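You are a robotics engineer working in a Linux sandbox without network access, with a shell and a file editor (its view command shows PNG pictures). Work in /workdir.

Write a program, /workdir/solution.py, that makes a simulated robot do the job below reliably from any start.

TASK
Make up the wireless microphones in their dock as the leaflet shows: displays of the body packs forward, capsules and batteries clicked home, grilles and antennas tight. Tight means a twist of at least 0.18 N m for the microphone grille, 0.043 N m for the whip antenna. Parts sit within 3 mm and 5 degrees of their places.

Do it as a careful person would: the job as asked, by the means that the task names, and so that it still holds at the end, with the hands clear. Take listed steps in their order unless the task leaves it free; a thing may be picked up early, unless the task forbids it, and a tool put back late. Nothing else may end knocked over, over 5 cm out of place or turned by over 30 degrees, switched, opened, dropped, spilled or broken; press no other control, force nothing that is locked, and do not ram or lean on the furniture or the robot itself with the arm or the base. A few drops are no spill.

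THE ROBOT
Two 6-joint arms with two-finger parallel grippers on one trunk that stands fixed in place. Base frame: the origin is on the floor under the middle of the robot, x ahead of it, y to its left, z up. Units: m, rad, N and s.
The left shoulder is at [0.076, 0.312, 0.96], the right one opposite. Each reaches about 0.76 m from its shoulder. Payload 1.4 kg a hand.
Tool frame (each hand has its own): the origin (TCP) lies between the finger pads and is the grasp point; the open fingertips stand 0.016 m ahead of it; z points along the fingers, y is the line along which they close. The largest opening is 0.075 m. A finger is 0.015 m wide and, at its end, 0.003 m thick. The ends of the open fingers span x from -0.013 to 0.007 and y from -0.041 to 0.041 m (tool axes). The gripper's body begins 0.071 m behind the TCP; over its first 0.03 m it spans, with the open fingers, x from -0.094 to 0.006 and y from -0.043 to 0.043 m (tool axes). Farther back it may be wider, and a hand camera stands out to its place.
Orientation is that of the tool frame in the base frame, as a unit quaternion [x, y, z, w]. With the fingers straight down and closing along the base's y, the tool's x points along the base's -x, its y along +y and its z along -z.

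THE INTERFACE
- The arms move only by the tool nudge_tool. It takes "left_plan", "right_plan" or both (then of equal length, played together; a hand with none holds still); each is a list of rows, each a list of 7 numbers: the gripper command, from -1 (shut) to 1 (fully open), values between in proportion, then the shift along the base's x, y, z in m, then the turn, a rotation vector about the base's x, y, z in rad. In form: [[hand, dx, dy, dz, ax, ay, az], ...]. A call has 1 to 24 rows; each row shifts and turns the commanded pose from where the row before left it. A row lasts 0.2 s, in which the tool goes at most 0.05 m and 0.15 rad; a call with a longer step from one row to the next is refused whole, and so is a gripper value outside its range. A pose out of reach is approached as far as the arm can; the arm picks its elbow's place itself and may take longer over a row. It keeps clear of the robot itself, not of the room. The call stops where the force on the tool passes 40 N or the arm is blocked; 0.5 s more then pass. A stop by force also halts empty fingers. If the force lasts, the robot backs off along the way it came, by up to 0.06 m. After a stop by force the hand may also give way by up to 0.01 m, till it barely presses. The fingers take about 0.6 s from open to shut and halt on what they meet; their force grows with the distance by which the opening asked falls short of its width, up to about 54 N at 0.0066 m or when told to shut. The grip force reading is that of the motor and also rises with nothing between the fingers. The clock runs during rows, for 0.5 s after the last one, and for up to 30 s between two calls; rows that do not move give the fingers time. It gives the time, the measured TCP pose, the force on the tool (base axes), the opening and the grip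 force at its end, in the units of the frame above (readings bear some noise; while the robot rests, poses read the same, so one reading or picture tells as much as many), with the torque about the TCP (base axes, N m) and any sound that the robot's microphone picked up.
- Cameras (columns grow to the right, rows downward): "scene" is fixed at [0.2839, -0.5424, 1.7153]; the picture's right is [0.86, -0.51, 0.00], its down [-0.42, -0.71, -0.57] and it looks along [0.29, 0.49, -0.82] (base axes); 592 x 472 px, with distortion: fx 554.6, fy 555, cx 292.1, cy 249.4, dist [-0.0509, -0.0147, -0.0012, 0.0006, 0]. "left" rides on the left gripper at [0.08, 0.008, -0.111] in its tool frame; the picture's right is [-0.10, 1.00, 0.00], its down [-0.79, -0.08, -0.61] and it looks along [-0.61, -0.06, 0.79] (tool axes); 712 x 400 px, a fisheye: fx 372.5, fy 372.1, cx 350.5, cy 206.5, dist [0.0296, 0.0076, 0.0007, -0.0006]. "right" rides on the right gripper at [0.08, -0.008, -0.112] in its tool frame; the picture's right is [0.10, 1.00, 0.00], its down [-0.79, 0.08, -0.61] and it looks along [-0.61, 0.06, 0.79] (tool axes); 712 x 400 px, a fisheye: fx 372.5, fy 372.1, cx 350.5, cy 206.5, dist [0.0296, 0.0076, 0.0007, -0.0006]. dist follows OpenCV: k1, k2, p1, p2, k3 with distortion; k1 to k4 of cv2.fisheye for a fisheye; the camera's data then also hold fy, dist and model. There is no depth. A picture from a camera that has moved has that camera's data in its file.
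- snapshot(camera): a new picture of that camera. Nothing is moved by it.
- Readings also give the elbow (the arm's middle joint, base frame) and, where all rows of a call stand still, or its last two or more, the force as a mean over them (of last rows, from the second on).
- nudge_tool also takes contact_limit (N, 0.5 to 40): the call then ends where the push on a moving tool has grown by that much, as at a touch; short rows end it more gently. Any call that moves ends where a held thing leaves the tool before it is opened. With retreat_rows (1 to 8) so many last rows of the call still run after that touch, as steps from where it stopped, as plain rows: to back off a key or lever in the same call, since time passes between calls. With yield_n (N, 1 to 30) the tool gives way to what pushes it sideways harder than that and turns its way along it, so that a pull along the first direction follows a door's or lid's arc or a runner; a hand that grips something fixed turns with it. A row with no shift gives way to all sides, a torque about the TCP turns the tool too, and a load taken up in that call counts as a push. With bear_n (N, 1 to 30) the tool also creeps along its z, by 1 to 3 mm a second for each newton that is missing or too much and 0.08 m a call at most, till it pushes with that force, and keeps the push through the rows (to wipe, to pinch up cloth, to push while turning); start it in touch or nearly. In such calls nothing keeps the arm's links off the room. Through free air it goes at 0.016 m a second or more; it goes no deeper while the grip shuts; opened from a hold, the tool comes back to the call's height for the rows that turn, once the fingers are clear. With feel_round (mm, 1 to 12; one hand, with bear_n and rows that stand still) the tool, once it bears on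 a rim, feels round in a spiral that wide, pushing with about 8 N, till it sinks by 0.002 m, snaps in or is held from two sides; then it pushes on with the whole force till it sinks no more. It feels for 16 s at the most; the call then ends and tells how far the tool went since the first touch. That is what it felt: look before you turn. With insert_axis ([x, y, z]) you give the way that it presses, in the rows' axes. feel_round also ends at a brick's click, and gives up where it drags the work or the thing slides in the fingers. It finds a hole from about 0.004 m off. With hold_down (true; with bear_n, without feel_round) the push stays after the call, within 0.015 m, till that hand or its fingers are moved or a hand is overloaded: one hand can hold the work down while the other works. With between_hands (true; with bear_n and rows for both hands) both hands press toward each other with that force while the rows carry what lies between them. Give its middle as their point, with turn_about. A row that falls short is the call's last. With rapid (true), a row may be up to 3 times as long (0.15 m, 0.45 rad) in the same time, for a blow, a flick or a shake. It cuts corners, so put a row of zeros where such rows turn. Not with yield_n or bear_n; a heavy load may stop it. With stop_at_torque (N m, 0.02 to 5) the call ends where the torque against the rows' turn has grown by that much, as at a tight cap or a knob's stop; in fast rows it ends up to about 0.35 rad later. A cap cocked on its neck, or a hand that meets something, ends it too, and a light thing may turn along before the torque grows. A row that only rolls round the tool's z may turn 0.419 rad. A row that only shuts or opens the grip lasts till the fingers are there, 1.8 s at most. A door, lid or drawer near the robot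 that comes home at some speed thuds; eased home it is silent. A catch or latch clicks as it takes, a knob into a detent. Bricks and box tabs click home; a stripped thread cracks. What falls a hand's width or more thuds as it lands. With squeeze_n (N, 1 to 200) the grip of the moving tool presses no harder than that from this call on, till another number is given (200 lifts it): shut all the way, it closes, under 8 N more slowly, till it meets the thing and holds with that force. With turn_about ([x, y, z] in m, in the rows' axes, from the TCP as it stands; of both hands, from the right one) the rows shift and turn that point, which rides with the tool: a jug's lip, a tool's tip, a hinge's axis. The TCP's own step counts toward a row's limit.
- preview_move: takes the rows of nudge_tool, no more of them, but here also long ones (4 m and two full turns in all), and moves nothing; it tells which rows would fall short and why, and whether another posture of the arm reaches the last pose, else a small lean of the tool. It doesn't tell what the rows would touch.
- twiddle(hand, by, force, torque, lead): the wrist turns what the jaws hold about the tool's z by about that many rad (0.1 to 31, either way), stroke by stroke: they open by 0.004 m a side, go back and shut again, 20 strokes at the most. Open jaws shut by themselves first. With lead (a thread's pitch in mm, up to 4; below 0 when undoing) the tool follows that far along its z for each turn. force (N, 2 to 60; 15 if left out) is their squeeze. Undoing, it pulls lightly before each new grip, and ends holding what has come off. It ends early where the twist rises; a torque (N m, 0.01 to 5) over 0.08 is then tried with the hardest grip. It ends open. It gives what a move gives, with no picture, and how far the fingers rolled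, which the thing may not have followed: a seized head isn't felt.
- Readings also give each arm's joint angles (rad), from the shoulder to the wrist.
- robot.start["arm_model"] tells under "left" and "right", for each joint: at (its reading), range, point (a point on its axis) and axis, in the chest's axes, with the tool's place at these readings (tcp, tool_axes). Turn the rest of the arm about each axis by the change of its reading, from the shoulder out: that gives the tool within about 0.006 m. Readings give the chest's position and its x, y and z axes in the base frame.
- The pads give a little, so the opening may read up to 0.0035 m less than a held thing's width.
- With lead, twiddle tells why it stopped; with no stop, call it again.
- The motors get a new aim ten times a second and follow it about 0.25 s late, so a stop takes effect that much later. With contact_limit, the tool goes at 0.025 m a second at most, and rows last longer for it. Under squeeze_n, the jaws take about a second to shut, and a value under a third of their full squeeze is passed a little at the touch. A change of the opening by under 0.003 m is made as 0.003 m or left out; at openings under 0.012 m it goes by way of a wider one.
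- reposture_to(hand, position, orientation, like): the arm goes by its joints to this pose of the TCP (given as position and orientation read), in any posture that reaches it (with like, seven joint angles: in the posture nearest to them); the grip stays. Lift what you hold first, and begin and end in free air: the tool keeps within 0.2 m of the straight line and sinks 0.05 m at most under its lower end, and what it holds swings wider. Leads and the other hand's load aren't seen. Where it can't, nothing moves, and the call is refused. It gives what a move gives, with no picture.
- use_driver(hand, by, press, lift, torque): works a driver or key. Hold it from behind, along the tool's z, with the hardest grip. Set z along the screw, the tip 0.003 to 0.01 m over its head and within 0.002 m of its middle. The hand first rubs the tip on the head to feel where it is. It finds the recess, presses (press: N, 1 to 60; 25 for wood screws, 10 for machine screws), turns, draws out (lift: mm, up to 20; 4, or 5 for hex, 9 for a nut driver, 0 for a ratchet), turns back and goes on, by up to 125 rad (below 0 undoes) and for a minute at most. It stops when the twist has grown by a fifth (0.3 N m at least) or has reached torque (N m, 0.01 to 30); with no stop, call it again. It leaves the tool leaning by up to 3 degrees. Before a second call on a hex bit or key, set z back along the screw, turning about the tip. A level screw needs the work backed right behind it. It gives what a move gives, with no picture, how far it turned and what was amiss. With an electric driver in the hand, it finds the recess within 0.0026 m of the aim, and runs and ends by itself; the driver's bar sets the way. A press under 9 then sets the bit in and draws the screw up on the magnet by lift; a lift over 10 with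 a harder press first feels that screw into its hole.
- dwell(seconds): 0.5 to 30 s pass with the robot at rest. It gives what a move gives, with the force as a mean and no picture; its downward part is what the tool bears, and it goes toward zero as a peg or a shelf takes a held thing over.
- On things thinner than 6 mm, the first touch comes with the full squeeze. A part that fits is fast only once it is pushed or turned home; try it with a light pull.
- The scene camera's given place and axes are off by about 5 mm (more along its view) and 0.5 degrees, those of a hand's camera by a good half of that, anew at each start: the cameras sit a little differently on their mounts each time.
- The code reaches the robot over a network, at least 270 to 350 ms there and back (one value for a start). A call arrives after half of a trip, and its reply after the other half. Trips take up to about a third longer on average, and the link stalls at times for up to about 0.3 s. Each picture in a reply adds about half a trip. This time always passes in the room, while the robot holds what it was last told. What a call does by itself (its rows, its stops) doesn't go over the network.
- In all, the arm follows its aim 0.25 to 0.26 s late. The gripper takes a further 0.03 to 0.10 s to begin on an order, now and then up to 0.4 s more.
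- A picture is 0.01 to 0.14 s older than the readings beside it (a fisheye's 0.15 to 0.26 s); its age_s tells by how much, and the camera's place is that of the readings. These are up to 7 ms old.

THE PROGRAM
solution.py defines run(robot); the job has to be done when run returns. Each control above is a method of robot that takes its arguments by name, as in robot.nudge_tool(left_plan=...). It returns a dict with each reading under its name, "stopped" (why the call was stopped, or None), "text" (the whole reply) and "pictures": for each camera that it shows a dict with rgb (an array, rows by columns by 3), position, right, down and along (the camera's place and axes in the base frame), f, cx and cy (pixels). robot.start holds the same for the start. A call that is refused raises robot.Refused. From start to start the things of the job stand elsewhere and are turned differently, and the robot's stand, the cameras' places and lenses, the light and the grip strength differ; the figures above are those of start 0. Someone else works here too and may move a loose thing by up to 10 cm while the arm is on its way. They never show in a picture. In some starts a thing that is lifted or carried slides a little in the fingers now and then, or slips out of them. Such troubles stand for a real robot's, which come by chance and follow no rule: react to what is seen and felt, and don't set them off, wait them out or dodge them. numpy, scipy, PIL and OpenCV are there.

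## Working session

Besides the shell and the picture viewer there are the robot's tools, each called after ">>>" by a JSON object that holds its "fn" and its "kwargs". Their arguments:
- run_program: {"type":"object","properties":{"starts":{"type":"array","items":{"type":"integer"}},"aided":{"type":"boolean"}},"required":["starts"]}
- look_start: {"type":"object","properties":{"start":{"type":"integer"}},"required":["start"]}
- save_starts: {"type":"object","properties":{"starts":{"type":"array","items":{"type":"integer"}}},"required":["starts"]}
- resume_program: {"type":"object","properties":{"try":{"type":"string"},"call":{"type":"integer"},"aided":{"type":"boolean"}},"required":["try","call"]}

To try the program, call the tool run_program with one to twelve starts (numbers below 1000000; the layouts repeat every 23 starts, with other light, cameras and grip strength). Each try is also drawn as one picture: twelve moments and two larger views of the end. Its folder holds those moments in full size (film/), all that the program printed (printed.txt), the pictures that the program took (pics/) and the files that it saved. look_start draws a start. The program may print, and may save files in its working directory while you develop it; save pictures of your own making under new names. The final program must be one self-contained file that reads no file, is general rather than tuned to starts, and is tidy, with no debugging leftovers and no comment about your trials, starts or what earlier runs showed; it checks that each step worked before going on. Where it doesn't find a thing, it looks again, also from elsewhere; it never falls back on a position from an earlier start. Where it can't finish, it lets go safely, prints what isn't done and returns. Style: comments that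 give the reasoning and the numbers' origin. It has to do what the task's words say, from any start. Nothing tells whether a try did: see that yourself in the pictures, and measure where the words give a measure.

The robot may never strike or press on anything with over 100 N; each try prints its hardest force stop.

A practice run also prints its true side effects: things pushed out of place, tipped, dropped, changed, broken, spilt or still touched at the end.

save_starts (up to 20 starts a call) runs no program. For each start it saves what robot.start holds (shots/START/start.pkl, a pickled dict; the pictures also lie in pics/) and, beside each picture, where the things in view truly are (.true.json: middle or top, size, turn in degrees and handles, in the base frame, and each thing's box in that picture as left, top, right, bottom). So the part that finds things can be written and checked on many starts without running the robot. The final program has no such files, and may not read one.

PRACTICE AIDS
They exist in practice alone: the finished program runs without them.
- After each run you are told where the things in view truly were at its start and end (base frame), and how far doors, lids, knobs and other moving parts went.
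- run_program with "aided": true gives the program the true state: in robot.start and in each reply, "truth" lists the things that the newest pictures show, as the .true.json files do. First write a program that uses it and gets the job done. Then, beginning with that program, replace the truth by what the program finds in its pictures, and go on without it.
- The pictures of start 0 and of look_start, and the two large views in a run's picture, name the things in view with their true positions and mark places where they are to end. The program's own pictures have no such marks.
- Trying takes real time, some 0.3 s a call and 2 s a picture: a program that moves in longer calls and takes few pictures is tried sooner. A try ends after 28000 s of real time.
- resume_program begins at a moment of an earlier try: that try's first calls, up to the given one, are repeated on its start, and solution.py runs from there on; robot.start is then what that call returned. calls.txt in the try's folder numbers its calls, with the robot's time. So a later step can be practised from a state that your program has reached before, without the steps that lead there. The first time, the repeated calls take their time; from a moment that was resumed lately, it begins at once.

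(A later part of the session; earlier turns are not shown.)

>>> {"fn": "run_program", "kwargs": {"starts": [0,17], "aided": true}}

```text
start 0: the program ran to its end; ended at 220 s after 166 calls; force stops 0; side effects: none; picture: runs/007_start0/film.png
truly, at the start (base frame, m): charging dock middle [0.701, 0.007, 0.765], turned -65.0 degrees; microphone handle middle [0.58, 0.254, 0.758], turned -97.0 degrees; red channel ring middle [0.485, 0.149, 0.748], turned -174.0 degrees; microphone handle middle [0.582, 0.323, 0.758], turned -93.0 degrees; blue channel ring middle [0.449, 0.246, 0.748], turned 101.0 degrees; black body pack middle [0.752, -0.378, 0.786], turned 175.0 degrees; beige body pack middle [0.537, -0.067, 0.786], turned 158.0 degrees; microphone capsule middle [0.464, 0.332, 0.752], turned 98.0 degrees; microphone grille middle [0.476, 0.038, 0.77], turned 42.0 degrees; microphone capsule middle [0.56, 0.097, 0.752], turned 179.0 degrees; microphone grille middle [0.531, -0.157, 0.77], turned -52.0 degrees; whip antenna middle [0.541, -0.245, 0.788], turned -82.0 degrees; slim battery middle [0.45, -0.159, 0.749], turned 22.0 degrees; whip antenna middle [0.547, -0.285, 0.788], turned -82.0 degrees; slim battery middle [0.449, -0.261, 0.749], turned -128.0 degrees; parts holder middle [0.55, -0.307, 0.75], turned -82.0 degrees
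truly, at the end (base frame, m): charging dock middle [0.701, 0.007, 0.765], turned -65.0 degrees; microphone handle middle [0.58, 0.254, 0.758], turned -97.0 degrees; red channel ring middle [0.485, 0.149, 0.748], turned -174.0 degrees; microphone handle middle [0.582, 0.323, 0.758], turned -93.0 degrees; blue channel ring middle [0.449, 0.246, 0.748], turned 101.0 degrees; black body pack middle [0.752, -0.378, 0.786], turned 175.0 degrees; beige body pack middle [0.537, -0.067, 0.786], turned 158.0 degrees; microphone capsule middle [0.464, 0.332, 0.752], turned 98.0 degrees; microphone grille middle [0.476, 0.038, 0.77], turned 42.0 degrees; microphone capsule middle [0.56, 0.097, 0.752], turned 179.0 degrees; microphone grille middle [0.531, -0.157, 0.77], turned -52.0 degrees; whip antenna middle [0.541, -0.245, 0.788], turned -82.0 degrees; slim battery middle [0.45, -0.159, 0.749], turned 22.0 degrees; whip antenna middle [0.547, -0.285, 0.788], turned -82.0 degrees; slim battery middle [0.449, -0.261, 0.749], turned -128.0 degrees; parts holder middle [0.55, -0.307, 0.75], turned -82.0 degrees
['stopped', 'text', 'time', 'left_position', 'left_orientation', 'left_contact_force', 'left_wrist_torque', 'left_width', 'left_grasp_force', 'left_joint angles', 'left_elbow', 'right_position', 'right_orientation', 'right_contact_force', 'right_wrist_torque', 'right_width', 'right_grasp_force', 'right_joint angles', 'right_elbow', 'chest position', 'chest axes', 'truth', 'pictures', 'arm_model']
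dict_keys(['stopped', 'text', 'taken', 'truth', 'pictures']) dict_keys(['position', 'right', 'down', 'along', 'f', 'cx', 'cy', 'fy', 'dist', 'model', 'age_s', 'rgb']) [{'name': 'charging dock', 'centre': [0.701, 0.007, 0.765], 'size': [0.324, 0.1, 0.046], 'yaw': -65.0, 'tilt': 0, 'foot_top_z': [0.742, 0.788]}, {'name': 'microphone handle', 'centre': [0.58, 0.254, 0.758], 'size': [0.034, 0.034, 0.163], 'yaw': -97.0, 'tilt': 89, 'foot_top_z': [0.74, 0.776]}, {'name
right to [ 0.27 -0.45  1.  ] err [-1.1  5.5  0.1] [ 0.34  0.   -0.11] None t 109.6 F [-2.9  3.3 -2.7] w 0.075 d 0.393
dict_keys(['stopped', 'text', 'taken', 'truth', 'pictures']) dict_keys(['position', 'right', 'down', 'along', 'f', 'cx', 'cy', 'fy', 'dist', 'model', 'age_s', 'rgb']) [{'name': 'charging dock', 'centre': [0.701, 0.007, 0.765], 'size': [0.324, 0.1, 0.046], 'yaw': -65.0, 'tilt': 0, 'foot_top_z': [0.742, 0.788]}, {'name': 'microphone handle', 'centre': [0.58, 0.254, 0.758], 'size': [0.034, 0.034, 0.163], 'yaw': -97.0, 'tilt': 89, 'foot_top_z': [0.74, 0.776]}, {'name
left to [0.27 0.45 1.  ] err [-0.6 -0.3 -1. ] [ 0.11 -0.34  0.11] None t 220.0 F [-1.5 -2.1 -1. ] w 0.075 d 0.393

start 17: the program ran to its end; ended at 225 s after 166 calls; force stops 0; side effects: none; picture: runs/007_start17/film.png
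truly, at the start (base frame, m): charging dock middle [0.605, -0.018, 0.765], turned -88.0 degrees; microphone handle middle [0.477, 0.207, 0.758], turned -93.0 degrees; red channel ring middle [0.472, -0.031, 0.748], turned -81.0 degrees; microphone handle middle [0.658, 0.235, 0.758], turned -102.0 degrees; blue channel ring middle [0.409, 0.045, 0.748], turned 44.0 degrees; black body pack middle [0.696, -0.288, 0.786], turned -70.0 degrees; beige body pack middle [0.439, -0.49, 0.786], turned 59.0 degrees; microphone capsule middle [0.484, 0.026, 0.752], turned 101.0 degrees; microphone grille middle [0.455, -0.103, 0.77], turned -102.0 degrees; microphone capsule middle [0.458, 0.137, 0.752], turned 41.0 degrees; microphone grille middle [0.598, -0.286, 0.77], turned -166.0 degrees; whip antenna middle [0.489, -0.281, 0.788], turned -90.0 degrees; slim battery middle [0.422, -0.199, 0.749], turned -32.0 degrees; whip antenna middle [0.488, -0.321, 0.788], turned -90.0 degrees; slim battery middle [0.69, -0.389, 0.749], turned 143.0 degrees; parts holder middle [0.488, -0.343, 0.75], turned -90.0 degrees
truly, at the end (base frame, m): charging dock middle [0.605, -0.018, 0.765], turned -88.0 degrees; microphone handle middle [0.477, 0.207, 0.758], turned -93.0 degrees; red channel ring middle [0.472, -0.031, 0.748], turned -81.0 degrees; microphone handle middle [0.658, 0.235, 0.758], turned -102.0 degrees; blue channel ring middle [0.409, 0.045, 0.748], turned 44.0 degrees; black body pack middle [0.696, -0.288, 0.786], turned -70.0 degrees; beige body pack middle [0.439, -0.49, 0.786], turned 59.0 degrees; microphone capsule middle [0.484, 0.026, 0.752], turned 101.0 degrees; microphone grille middle [0.455, -0.103, 0.77], turned -102.0 degrees; microphone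 capsule middle [0.458, 0.137, 0.752], turned 41.0 degrees; microphone grille middle [0.598, -0.286, 0.77], turned -166.0 degrees; whip antenna middle [0.489, -0.281, 0.788], turned -90.0 degrees; slim battery middle [0.422, -0.199, 0.749], turned -32.0 degrees; whip antenna middle [0.488, -0.321, 0.788], turned -90.0 degrees; slim battery middle [0.69, -0.389, 0.749], turned 143.0 degrees; parts holder middle [0.488, -0.343, 0.75], turned -90.0 degrees
['stopped', 'text', 'time', 'left_position', 'left_orientation', 'left_contact_force', 'left_wrist_torque', 'left_width', 'left_grasp_force', 'left_joint angles', 'left_elbow', 'right_position', 'right_orientation', 'right_contact_force', 'right_wrist_torque', 'right_width', 'right_grasp_force', 'right_joint angles', 'right_elbow', 'chest position', 'chest axes', 'truth', 'pictures', 'arm_model']
dict_keys(['stopped', 'text', 'taken', 'truth', 'pictures']) dict_keys(['position', 'right', 'down', 'along', 'f', 'cx', 'cy', 'fy', 'dist', 'model', 'age_s', 'rgb']) [{'name': 'charging dock', 'centre': [0.605, -0.018, 0.765], 'size': [0.324, 0.1, 0.046], 'yaw': -88.0, 'tilt': 0, 'foot_top_z': [0.742, 0.788]}, {'name': 'microphone handle', 'centre': [0.477, 0.207, 0.758], 'size': [0.034, 0.034, 0.163], 'yaw': -93.0, 'tilt': 89, 'foot_top_z': [0.74, 0.776]}, {'na
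right to [ 0.27 -0.45  1.  ] err [-1.9  2.5  2.1] [ 0.11  0.   -0.34] None t 112.5 F [-4.6  2.4 -3. ] w 0.0749 d 0.393
dict_keys(['stopped', 'text', 'taken', 'truth', 'pictures']) dict_keys(['position', 'right', 'down', 'along', 'f', 'cx', 'cy', 'fy', 'dist', 'model', 'age_s', 'rgb']) [{'name': 'charging dock', 'centre': [0.605, -0.018, 0.765], 'size': [0.324, 0.1, 0.046], 'yaw': -88.0, 'tilt': 0, 'foot_top_z': [0.742, 0.788]}, {'name': 'microphone handle', 'centre': [0.477, 0.207, 0.758], 'size': [0.034, 0.034, 0.163], 'yaw': -93.0, 'tilt': 89, 'foot_top_z': [0.74, 0.776]}, {'na
left to [0.27 0.45 1.  ] err [-1.7 -2.2  0.6] [-0.11 -0.23  0.23] None t 224.8 F [-3.3 -2.4 -2.8] w 0.0749 d 0.393
```

```bash
ls /workdir/runs/
```

```text
002_start1
004_start0
005_start15
006_start15
007_start0
007_start17
```

```bash
cd /workdir && ls runs/007_start0/pics | head -8; df -h . | tail -1; cat > dev/an1.py <<'E'
import sys; sys.path.insert(0,'dev')
from kin import *; from geo import *
import pickle
np.set_printoptions(precision=1,suppress=True,linewidth=200)
log=pickle.load(open('runs/007_start0/log.pkl','rb'))
prev=None
for e in log[:36]:
    h=e['h']; r=e['r']; qc,d=ik(h,e['cp'],e['cR']); 
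    R=Rot.from_quat(r[h+'_orientation']).as_matrix(); p=np.array(r[h+'_position'])
    q=np.array(r[h+'_joint angles'])
    J=np.zeros((6,7))
    for j in range(7):
        dq=np.zeros(7); dq[j]=1e-5; p2,R2=fk(h,q+dq); p1,R1=fk(h,q)
        J[:3,j]=(p2-p1)/1e-5; J[3:,j]=Rot.from_matrix(R2@R1.T).as_rotvec()/1e-5
    tau=J.T@np.r_[r[h+'_contact_force'],r[h+'_wrist_torque']]
    I=[0,1,3,4,5,6]
    if prev is not None: print('dq',((qc-prev)*1000)[I].round(0),'lag',((qc-q)*1000)[I].round(0),'tau*10',(tau*10)[I].round(0),'perr',(p-e['cp'])*1000)
    prev=qc
E
python3 dev/an1.py
```

```text
000_left.json
000_left.png
000_right.json
000_right.png
000_scene.json
000_scene.png
002_right.json
002_right.png
/dev/vda        252G  1.6G   80G   2% /
dq [-156.  143. -335.  615.  248.  590.] lag [ -3.  13. -13.   8.   2.   5.] tau*10 [ 0.  3. 11.  8.  0. -1.] perr [-1.8  1.   1.3]
dq [  158.  -105.   388. -1103.   122.   290.] lag [ 6.  6.  6. -3. 10.  4.] tau*10 [-1. -8. -6. -2.  0. -0.] perr [ 1.3 -0.9  4.8]
dq [  23. -119. -278. 1089. -178. -469.] lag [ 8. -8.  1. -1. -5. -5.] tau*10 [0. 5. 7. 2. 1. 0.] perr [ 1.7 -3.3 -2.1]
dq [-295.  -17.  123. -211.   -2.  -21.] lag [ -2. -11.  14.  -8.  -8.  -6.] tau*10 [  1.  -7. -14.  -8.  -1.   1.] perr [ 1.3 -0.6 -0.8]
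dq [ 7. -8. -5. 12.  2.  7.] lag [  4. -18.   9.  -0.  -5.  -1.] tau*10 [ 0.  0. -3. -4.  0.  1.] perr [ 2.2 -2.2 -3.2]
dq [-10.   5. -17.  13.  -3.  -9.] lag [ -3. -13.  -8.   3.  -7.  -4.] tau*10 [ 4.  8. 14.  7. -1.  1.] perr [-0.7 -0.6 -5.7]
dq [ 11.  -8.  26. -19.   3.  10.] lag [  2. -11.  10.  -6.  -5.   3.] tau*10 [-0. -2. -1.  1.  0. -0.] perr [ 1.6 -2.  -0.7]
dq [ -1.  14.   3. -17.  -0.  -1.] lag [ -0.   3.  12. -10.  -5.   2.] tau*10 [-0. -3. -6. -3. -0. -0.] perr [ 0.3 -1.5  3.5]
dq [ 1. -5.  1.  3.  0.  1.] lag [ 3. -2. 11. -6. -5.  3.] tau*10 [ 0. -5. -8. -4. -0. -0.] perr [ 1.4 -1.7  2.5]
dq [-13. -15.  14.   2.  -4. -12.] lag [ -5. -10.   9.  -5.  -8.  -6.] tau*10 [  2.  -0. -11. -11.  -1.   1.] perr [ 1.5  0.8 -0.8]
dq [ 194.   74.  162. -492. -190.  -28.] lag [ 8.  6.  4. -4. -2. -5.] tau*10 [ 1. -0.  7.  7. -0.  0.] perr [ 1.6 -3.   3.4]
dq [-111.  269. -331. -161. -141. -548.] lag [ -3.  16. -15.  -8. -12.  -9.] tau*10 [ 4.  2. 11.  8. -1.  2.] perr [-4.7 -0.1  1.1]
dq [   6. -559.  518.  493.  389.  410.] lag [ -4. -10.  16.  -2.   3.   3.] tau*10 [ -2.  -5. -12.  -7.   1.  -0.] perr [3.6 1.7 1.9]
dq [ 480.  369. -358.  -10.   33.  180.] lag [  5.  14. -12.  -1.   5.   5.] tau*10 [-3. -0.  7.  7.  1. -0.] perr [-2.1 -2.7  1.5]
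dq [-541.  -80.  117. -425. -194. -424.] lag [ 1.  9. -2. -9. -4. -6.] tau*10 [-1.  1.  7.  5.  0.  1.] perr [-2.3 -1.5  1.5]
dq [ 20. -21.  28. -10.  13.  15.] lag [ 4. -8.  2. -4.  4.  3.] tau*10 [ -5.  -6. -18. -12.   2.  -2.] perr [-0.5 -1.2 -4. ]
dq [ 2. -9. 15. -5.  1.  2.] lag [  4. -10.   4.  -7.   5.   4.] tau*10 [-1. -1. -8. -6.  0. -1.] perr [-0.1 -1.  -3.7]
dq [ -0.  13. -15.   3.  -0.  -0.] lag [  4.   2. -11.  -4.   5.   4.] tau*10 [-1.  7.  7.  3.  0.  0.] perr [-3.4 -1.1 -3.8]
dq [  6.  -7.  25. -19.   4.   4.] lag [ 2. -4.  9. -7.  5.  5.] tau*10 [-5. -3. -9. -6.  2. -1.] perr [ 0.9 -0.5  0.4]
dq [ 16.  17.   5. -23.  11.  12.] lag [ 2. 10.  5. -6.  5.  4.] tau*10 [ 0. -6. -3.  0. -0. -0.] perr [ 0.3 -0.8  5.1]
dq [  9. -44.  12.  31.   6.   7.] lag [  4. -11.   3.   6.   6.   4.] tau*10 [ -4.  -3. -11.  -8.   1.  -1.] perr [ 2.2 -0.6 -2.8]
dq [-134.  100. -157. -120. -187.  486.] lag [-5. 10. -9. -4. -7.  4.] tau*10 [ 5.  1.  5.  4. -1.  0.] perr [-2.9  1.5 -0. ]
dq [  765.   617. -1089.   877.   389.  -271.] lag [ -2. -14.  61. -29.   1.  -6.] tau*10 [  3. -11. -12. -10.  -1.   0.] perr [0.3 3.4 9.6]
dq [-140. -584.  853. -415.   54.  523.] lag [ -1. -13.   9.  -6.   6.  11.] tau*10 [  1.  -8. -14.  -9.  -0.   0.] perr [ 0.5  1.4 -3.3]
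dq [-314.  250. -206.   66. -183. -102.] lag [-1.  7.  9. -8. -9. -2.] tau*10 [-2.  5. 13. 11.  1. -0.] perr [ 0.4 -1.1  5.1]
dq [ 396.   75. -350.  316.  230. -104.] lag [-3. -4. 13. -3.  5. -5.] tau*10 [-9.  3. 12. 12.  3. -0.] perr [-0.1  3.   2.6]
dq [ -9.  61. -82.  20.  -4.  -8.] lag [-5.  1. 11. -4.  1. -4.] tau*10 [-5. 12. 20. 18.  1. -0.] perr [-1.5  2.8  4. ]
dq [  5. -25.  68. -42.   2.   4.] lag [ -2. -20.  16. -13.   3.  -0.] tau*10 [  4.  -8. -19. -18.  -1.   1.] perr [-0.3  1.8 -5.5]
dq [ -4.   4. -27.  22.  -2.  -4.] lag [ -5. -18.   4.  -3.   2.  -2.] tau*10 [ 6.  3. -2. -5. -2.  1.] perr [-0.9  2.3 -7.2]
dq [-24. -23.  37. -18. -11. -21.] lag [ -2. -21.  22. -11.  -6.  -2.] tau*10 [-1.  3.  2.  0.  1.  1.] perr [ 1.1  1.4 -4. ]
dq [ 16. -13.  18.  -3.   8.  14.] lag [  4. -21.  23. -12.   0.   9.] tau*10 [ -3. -13. -30. -28.   1.  -1.] perr [ 2.9 -0.8 -4.1]
dq [-10.   7. -41.  33.  -5.  -9.] lag [ -2. -16.   1.  -0.  -3.   1.] tau*10 [ 2. 12. 10.  5. -1.  1.] perr [ 0.5  0.6 -8. ]
dq [ -83.  -54.  177. -218.  -97. -372.] lag [ -3. -23.  29. -19.  -8.  -2.] tau*10 [  1.  -4. -12. -11.  -0.  -0.] perr [ 1.5  0.9 -3.5]
dq [-482. -487.  820. -469. -281. -359.] lag [ -5. -25.  26. -14.  -9.  -9.] tau*10 [  2.  -4. -13.  -8.  -1.  -0.] perr [ 3.6  1.4 -2.4]
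dq [ 191.   51. -123.  583.  278.  470.] lag [-1.  5. -6.  3. -1.  4.] tau*10 [-2.  3.  9.  6.  0. -0.] perr [-0.9  0.3 -0.3]
```

```bash
cd /workdir && python3 dev/sheet.py 007_start17 3 0.85 - 1 3 5 8 12 15 27 30 33 36 40 44
```

```text
12 (1815, 1360)
```

View /workdir/view/a.png

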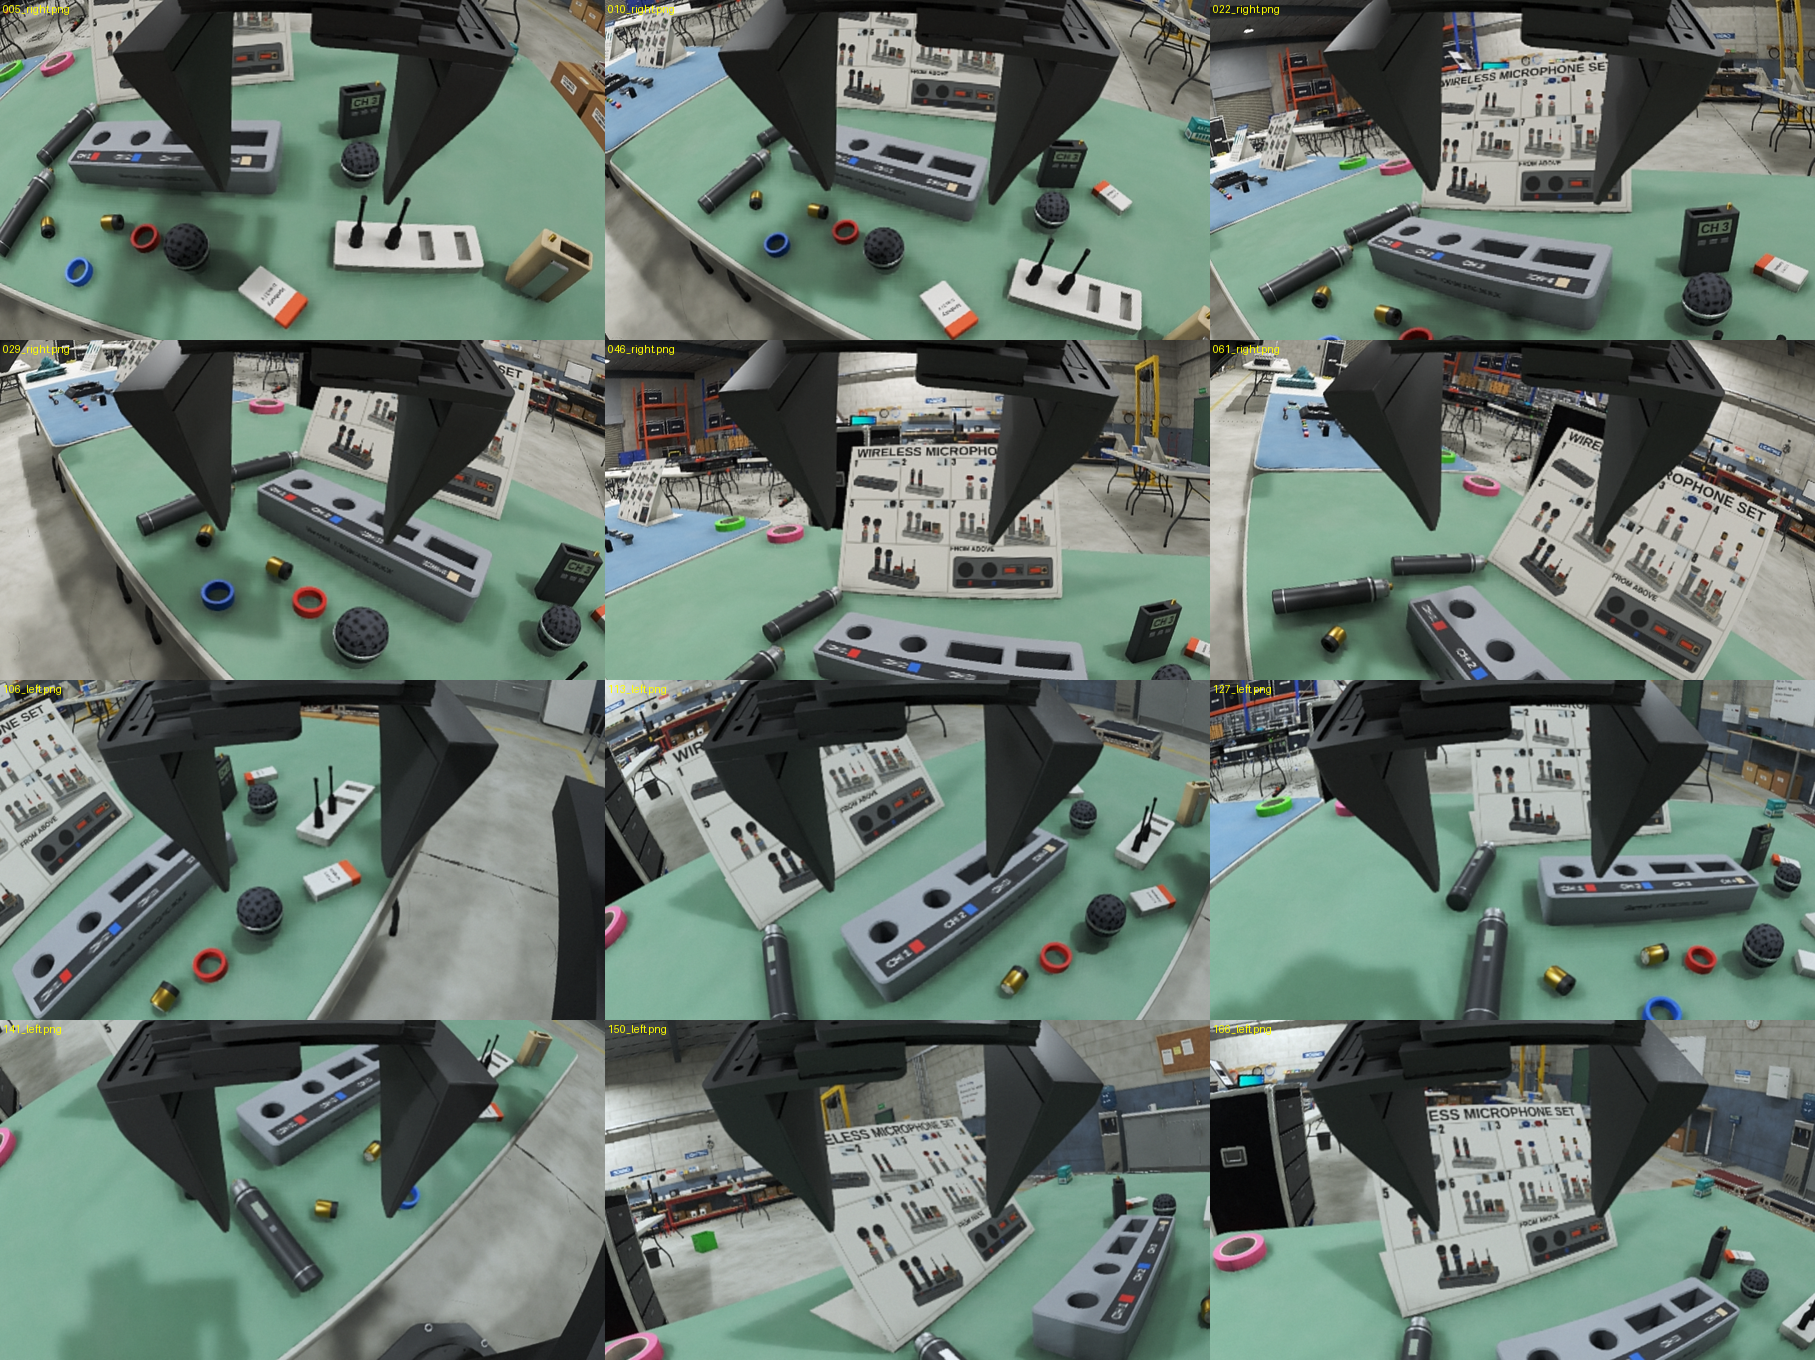

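```bash
cd /workdir && cat > dev/an2.py <<'E'
import sys; sys.path.insert(0,'dev')
from kin import *; from geo import *
import pickle
from PIL import Image
log=[e for e in pickle.load(open('runs/007_start17/log.pkl','rb')) if 's' in e]
ims=[]
for i in (1,8,30,33):
    e=log[i]; p=e['s']['pictures'][e['h']]; im=p['rgb'].copy()
    for t in e['s']['truth']:
        c=np.array(t['centre'])
        if t['tilt']==0:
            R=Rz(np.radians(t['yaw'])); s=np.array(t['size'])/2
            for z in (-1,1):
                cs=np.array([[-1,-1,z],[1,-1,z],[1,1,z],[-1,1,z],[-1,-1,z]])*s
                P=np.concatenate([np.linspace(cs[k],cs[k+1],12) for k in range(4)])@R.T+c
                cv2.polylines(im,[np.round(project(p,P)*8).astype(np.int32)],True,(255,255,0),1,cv2.LINE_AA,3)
        else: cv2.circle(im,tuple(int(v) for v in project(p,c)[0]),3,(255,0,255),-1)
    ims.append(im[::-1,::-1])
Image.fromarray(np.vstack([np.hstack(ims[:2]),np.hstack(ims[2:])])).save('view/a.png')
E
python3 dev/an2.py
```

```text
(no output)
```

View /workdir/view/a.png

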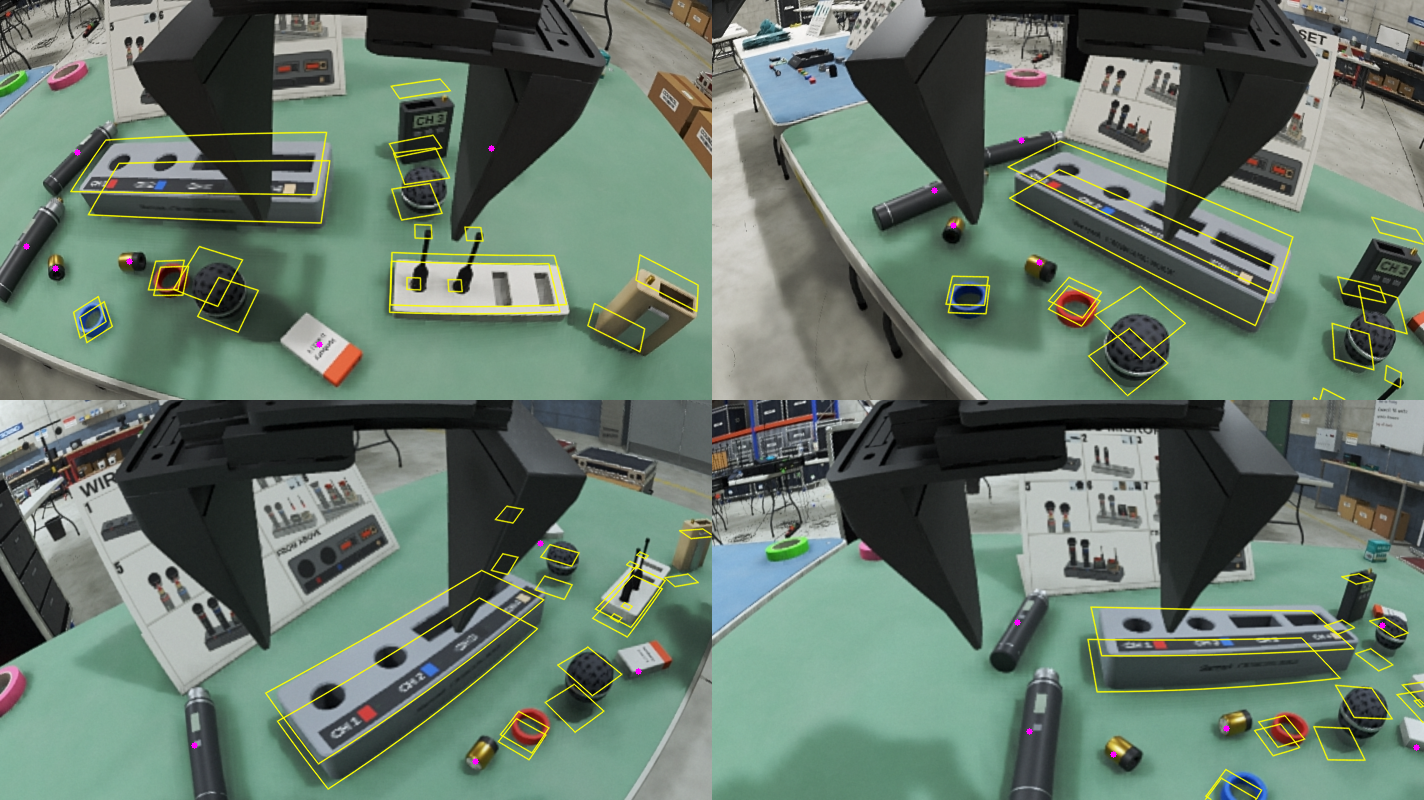

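```bash
cd /workdir
cat > dev/x1.py <<'E'
import pickle
def run(robot):
    L,R=Arm(robot,'left'),Arm(robot,'right'); log=[]
    def snap(A,tag):
        s=robot.snapshot(camera=A.h); log.append(dict(tag=tag,h=A.h,s=s,L=dict(L.r),R=dict(R.r)))
    for A,sg in ((L,1),(R,-1)):
        A.go([0.42,0.47*sg,0.85],pose(0.3*sg,0.0),pad=2)
        for g in (1,0.3,-0.4,-1):
            A.go(A.cp,g=g,pad=6,verbose=False); snap(A,'fingers')
        A.go([0.36,0.3*sg,0.98],pose(0,0.2),g=1)
    R.go([0.45,-0.10,0.93],pose(0.0,0.5),pad=2)
    L.go([0.42,0.10,0.98],pose(-1.3,0.6),pad=2); snap(L,'side')
    R.go([0.45,-0.10,0.93],pose(1.3,0.5),pad=2); snap(L,'front'); snap(R,'front')
    R.go([0.45,-0.10,0.93],pose(0.0,0.5),g=-1,pad=2); snap(L,'side')
    L.go([0.42,0.10,0.93],pose(0.1,0.5),pad=2)
    R.go([0.42,-0.10,0.98],pose(1.3,0.6),g=1,pad=2); snap(R,'side')
    L.go([0.42,0.10,0.93],pose(1.2,0.3),pad=2); snap(R,'back')
    L.go([0.3,0.4,1.0],pose(0,0.2))
    # drag test
    R.go([0.60,-0.135,0.86],pose(0.3,0.65),g=-1,pad=2); snap(R,'dock')
    R.go([0.615,-0.135,0.775],v=0.01,pad=2); snap(R,'dock')
    for i in range(6): R.go(R.cp+[-0.018,-0.008,0],v=0.005,pad=0)
    snap(R,'dock')
    R.go(R.cp+[0.005,0,0.12])
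    R.go([0.3,-0.4,1.0],pose(0,0.2))
    pickle.dump(log,open('log.pkl','wb'))
E
cat dev/kin.py dev/geo.py dev/x_base.py dev/x1.py > solution.py
```

```text
(no output)
```

>>> {"fn": "run_program", "kwargs": {"starts": [17]}}

```text
start 17: the program ran to its end; ended at 83 s after 47 calls; force stops 0; side effects: none; picture: runs/008_start17/film.png
truly, at the start (base frame, m): charging dock middle [0.605, -0.018, 0.765], turned -88.0 degrees; microphone handle middle [0.477, 0.207, 0.758], turned -93.0 degrees; red channel ring middle [0.472, -0.031, 0.748], turned -81.0 degrees; microphone handle middle [0.658, 0.235, 0.758], turned -102.0 degrees; blue channel ring middle [0.409, 0.045, 0.748], turned 44.0 degrees; black body pack middle [0.696, -0.288, 0.786], turned -70.0 degrees; beige body pack middle [0.439, -0.49, 0.786], turned 59.0 degrees; microphone capsule middle [0.484, 0.026, 0.752], turned 101.0 degrees; microphone grille middle [0.455, -0.103, 0.77], turned -102.0 degrees; microphone capsule middle [0.458, 0.137, 0.752], turned 41.0 degrees; microphone grille middle [0.598, -0.286, 0.77], turned -166.0 degrees; whip antenna middle [0.489, -0.281, 0.788], turned -90.0 degrees; slim battery middle [0.422, -0.199, 0.749], turned -32.0 degrees; whip antenna middle [0.488, -0.321, 0.788], turned -90.0 degrees; slim battery middle [0.69, -0.389, 0.749], turned 143.0 degrees; parts holder middle [0.488, -0.343, 0.75], turned -90.0 degrees
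truly, at the end (base frame, m): charging dock middle [0.604, -0.018, 0.765], turned -89.0 degrees; microphone handle middle [0.477, 0.207, 0.758], turned -93.0 degrees; red channel ring middle [0.472, -0.031, 0.748], turned -81.0 degrees; microphone handle middle [0.658, 0.235, 0.758], turned -102.0 degrees; blue channel ring middle [0.409, 0.045, 0.748], turned 44.0 degrees; black body pack middle [0.696, -0.288, 0.786], turned -70.0 degrees; beige body pack middle [0.439, -0.49, 0.786], turned 59.0 degrees; microphone capsule middle [0.484, 0.026, 0.752], turned 101.0 degrees; microphone grille middle [0.455, -0.103, 0.77], turned -102.0 degrees; microphone capsule middle [0.458, 0.137, 0.752], turned 41.0 degrees; microphone grille middle [0.598, -0.286, 0.77], turned -166.0 degrees; whip antenna middle [0.489, -0.281, 0.788], turned -90.0 degrees; slim battery middle [0.422, -0.199, 0.749], turned -32.0 degrees; whip antenna middle [0.488, -0.321, 0.788], turned -90.0 degrees; slim battery middle [0.69, -0.389, 0.749], turned 143.0 degrees; parts holder middle [0.488, -0.343, 0.75], turned -90.0 degrees
3.9] [ 0.15 -0.21 -0.05] None t 2.5 F [-3.7 -1.2  0.4] w 0.0749 d 0.441
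left to [0.36 0.3  0.98] err [ 0.3  1.  -3.2] [-0.21  0.32 -0.25] None t 16.4 F [5.5 0.9 1.2] w 0.0745 d 0.382
right to [ 0.42 -0.47  0.85] err [-4.4 -1.5  3.3] [-0.15 -0.21  0.05] None t 19.1 F [-3.2  0.4 -0.2] w 0.0749 d 0.441
right to [ 0.36 -0.3   0.98] err [ 3.3 -1.  -3.8] [ 0.32 -0.02  0.26] None t 32.8 F [ 4.9 -0.1  2.6] w 0.0745 d 0.382
right to [ 0.45 -0.1   0.93] err [-3.9 -1.8  2.3] [-0.06  0.41  0.22] None t 35.3 F [-4.1 -1.1 -2.1] w 0.0745 d 0.405
left to [0.42 0.1  0.98] err [-2.2  4.1 -0.1] [0.04 0.19 0.76] None t 38.5 F [-3.1  1.  -0.6] w 0.0745 d 0.410
right to [ 0.45 -0.1   0.93] err [-0.8  0.2  2.5] [-0.21 -0.49  0.11] None t 42.5 F [-4.3 -0.6 -1.7] w 0.0745 d 0.422
right to [ 0.45 -0.1   0.93] err [ 0.1 -1.2  3. ] [ 0.44 -0.31  0.11] None t 46.7 F [-3.4 -3.2 -0.1] w 0.0 d 0.405
left to [0.42 0.1  0.93] err [-0.8  1.1  1.8] [-0.3  -0.11  0.1 ] None t 50.8 F [-1.2  1.3  0.1] w 0.0745 d 0.388
right to [ 0.42 -0.1   0.98] err [-0.4 -0.1  2.8] [-0.03 -0.29 -0.06] None t 54.0 F [-2.7 -0.5 -1.2] w 0.0749 d 0.410
left to [0.42 0.1  0.93] err [-2.  -0.3  3.4] [ 0.05 -0.31 -0.23] None t 57.4 F [-2.2  1.7 -0.8] w 0.0745 d 0.451
left to [0.3 0.4 1. ] err [ 0.5 -1.4 -2. ] [0.07 0.44 0.47] None t 60.7 F [-2.4 -1.8 -1.5] w 0.0745 d 0.369
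right to [ 0.6   -0.135  0.86 ] err [-4.4  1.7  3.2] [-0.05  0.4   0.79] None t 63.5 F [-4.9 -1.1  0.4] w 0.0 d 0.450
right to [ 0.615 -0.135  0.775] err [-0.5  2.2  8. ] [ 0.24 -0.25  0.24] None t 67.2 F [-3.9  0.   1.5] w 0.0 d 0.450
right to [ 0.597 -0.143  0.775] err [16.4  7.4  8.6] [ 1.19 -3.66  0.03] None t 69.3 F [ 6.5  3.8 -1.3] w 0.0 d 0.430
right to [ 0.579 -0.151  0.775] err [24.9  8.6 17. ] [ 1.65 -5.72 -0.03] None t 71.0 F [ 8.   2.7 -0.2] w 0.0 d 0.411
right to [ 0.561 -0.159  0.775] err [25.1  8.4 22.7] [ 1.6  -6.1  -0.06] None t 72.6 F [3.6 1.9 1.8] w 0.0 d 0.391
right to [ 0.543 -0.167  0.775] err [26.2  9.1 22.5] [ 1.65 -5.94  0.07] None t 74.3 F [3.5 1.4 2.2] w 0.0 d 0.372
right to [ 0.525 -0.175  0.775] err [4.8 3.4 4. ] [ 0.46 -1.21  0.03] None t 76.0 F [ 0.7  0.9 -1.6] w 0.0 d 0.353
right to [ 0.507 -0.183  0.775] err [-0.5  1.  -4.1] [-0.23  0.92  0.01] None t 77.6 F [ 4.5  2.4 -2.4] w 0.0 d 0.333
right to [ 0.512 -0.183  0.895] err [-1.7  0.7 -6.3] [-0.3   0.66 -0.02] None t 79.8 F [-1.6 -0.4 -3. ] w 0.0 d 0.370
right to [ 0.3 -0.4  1. ] err [ 0.4 -0.1 -1.4] [ 0.24  0.55 -0.09] None t 82.6 F [-2.3  0.9 -3. ] w 0.0 d 0.369
```

```bash
cd /workdir && python3 dev/sheet.py 008 3 0.88 - 0 3 7 8 9 11 12 13 15
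```

```text
9 (1878, 1056)
```

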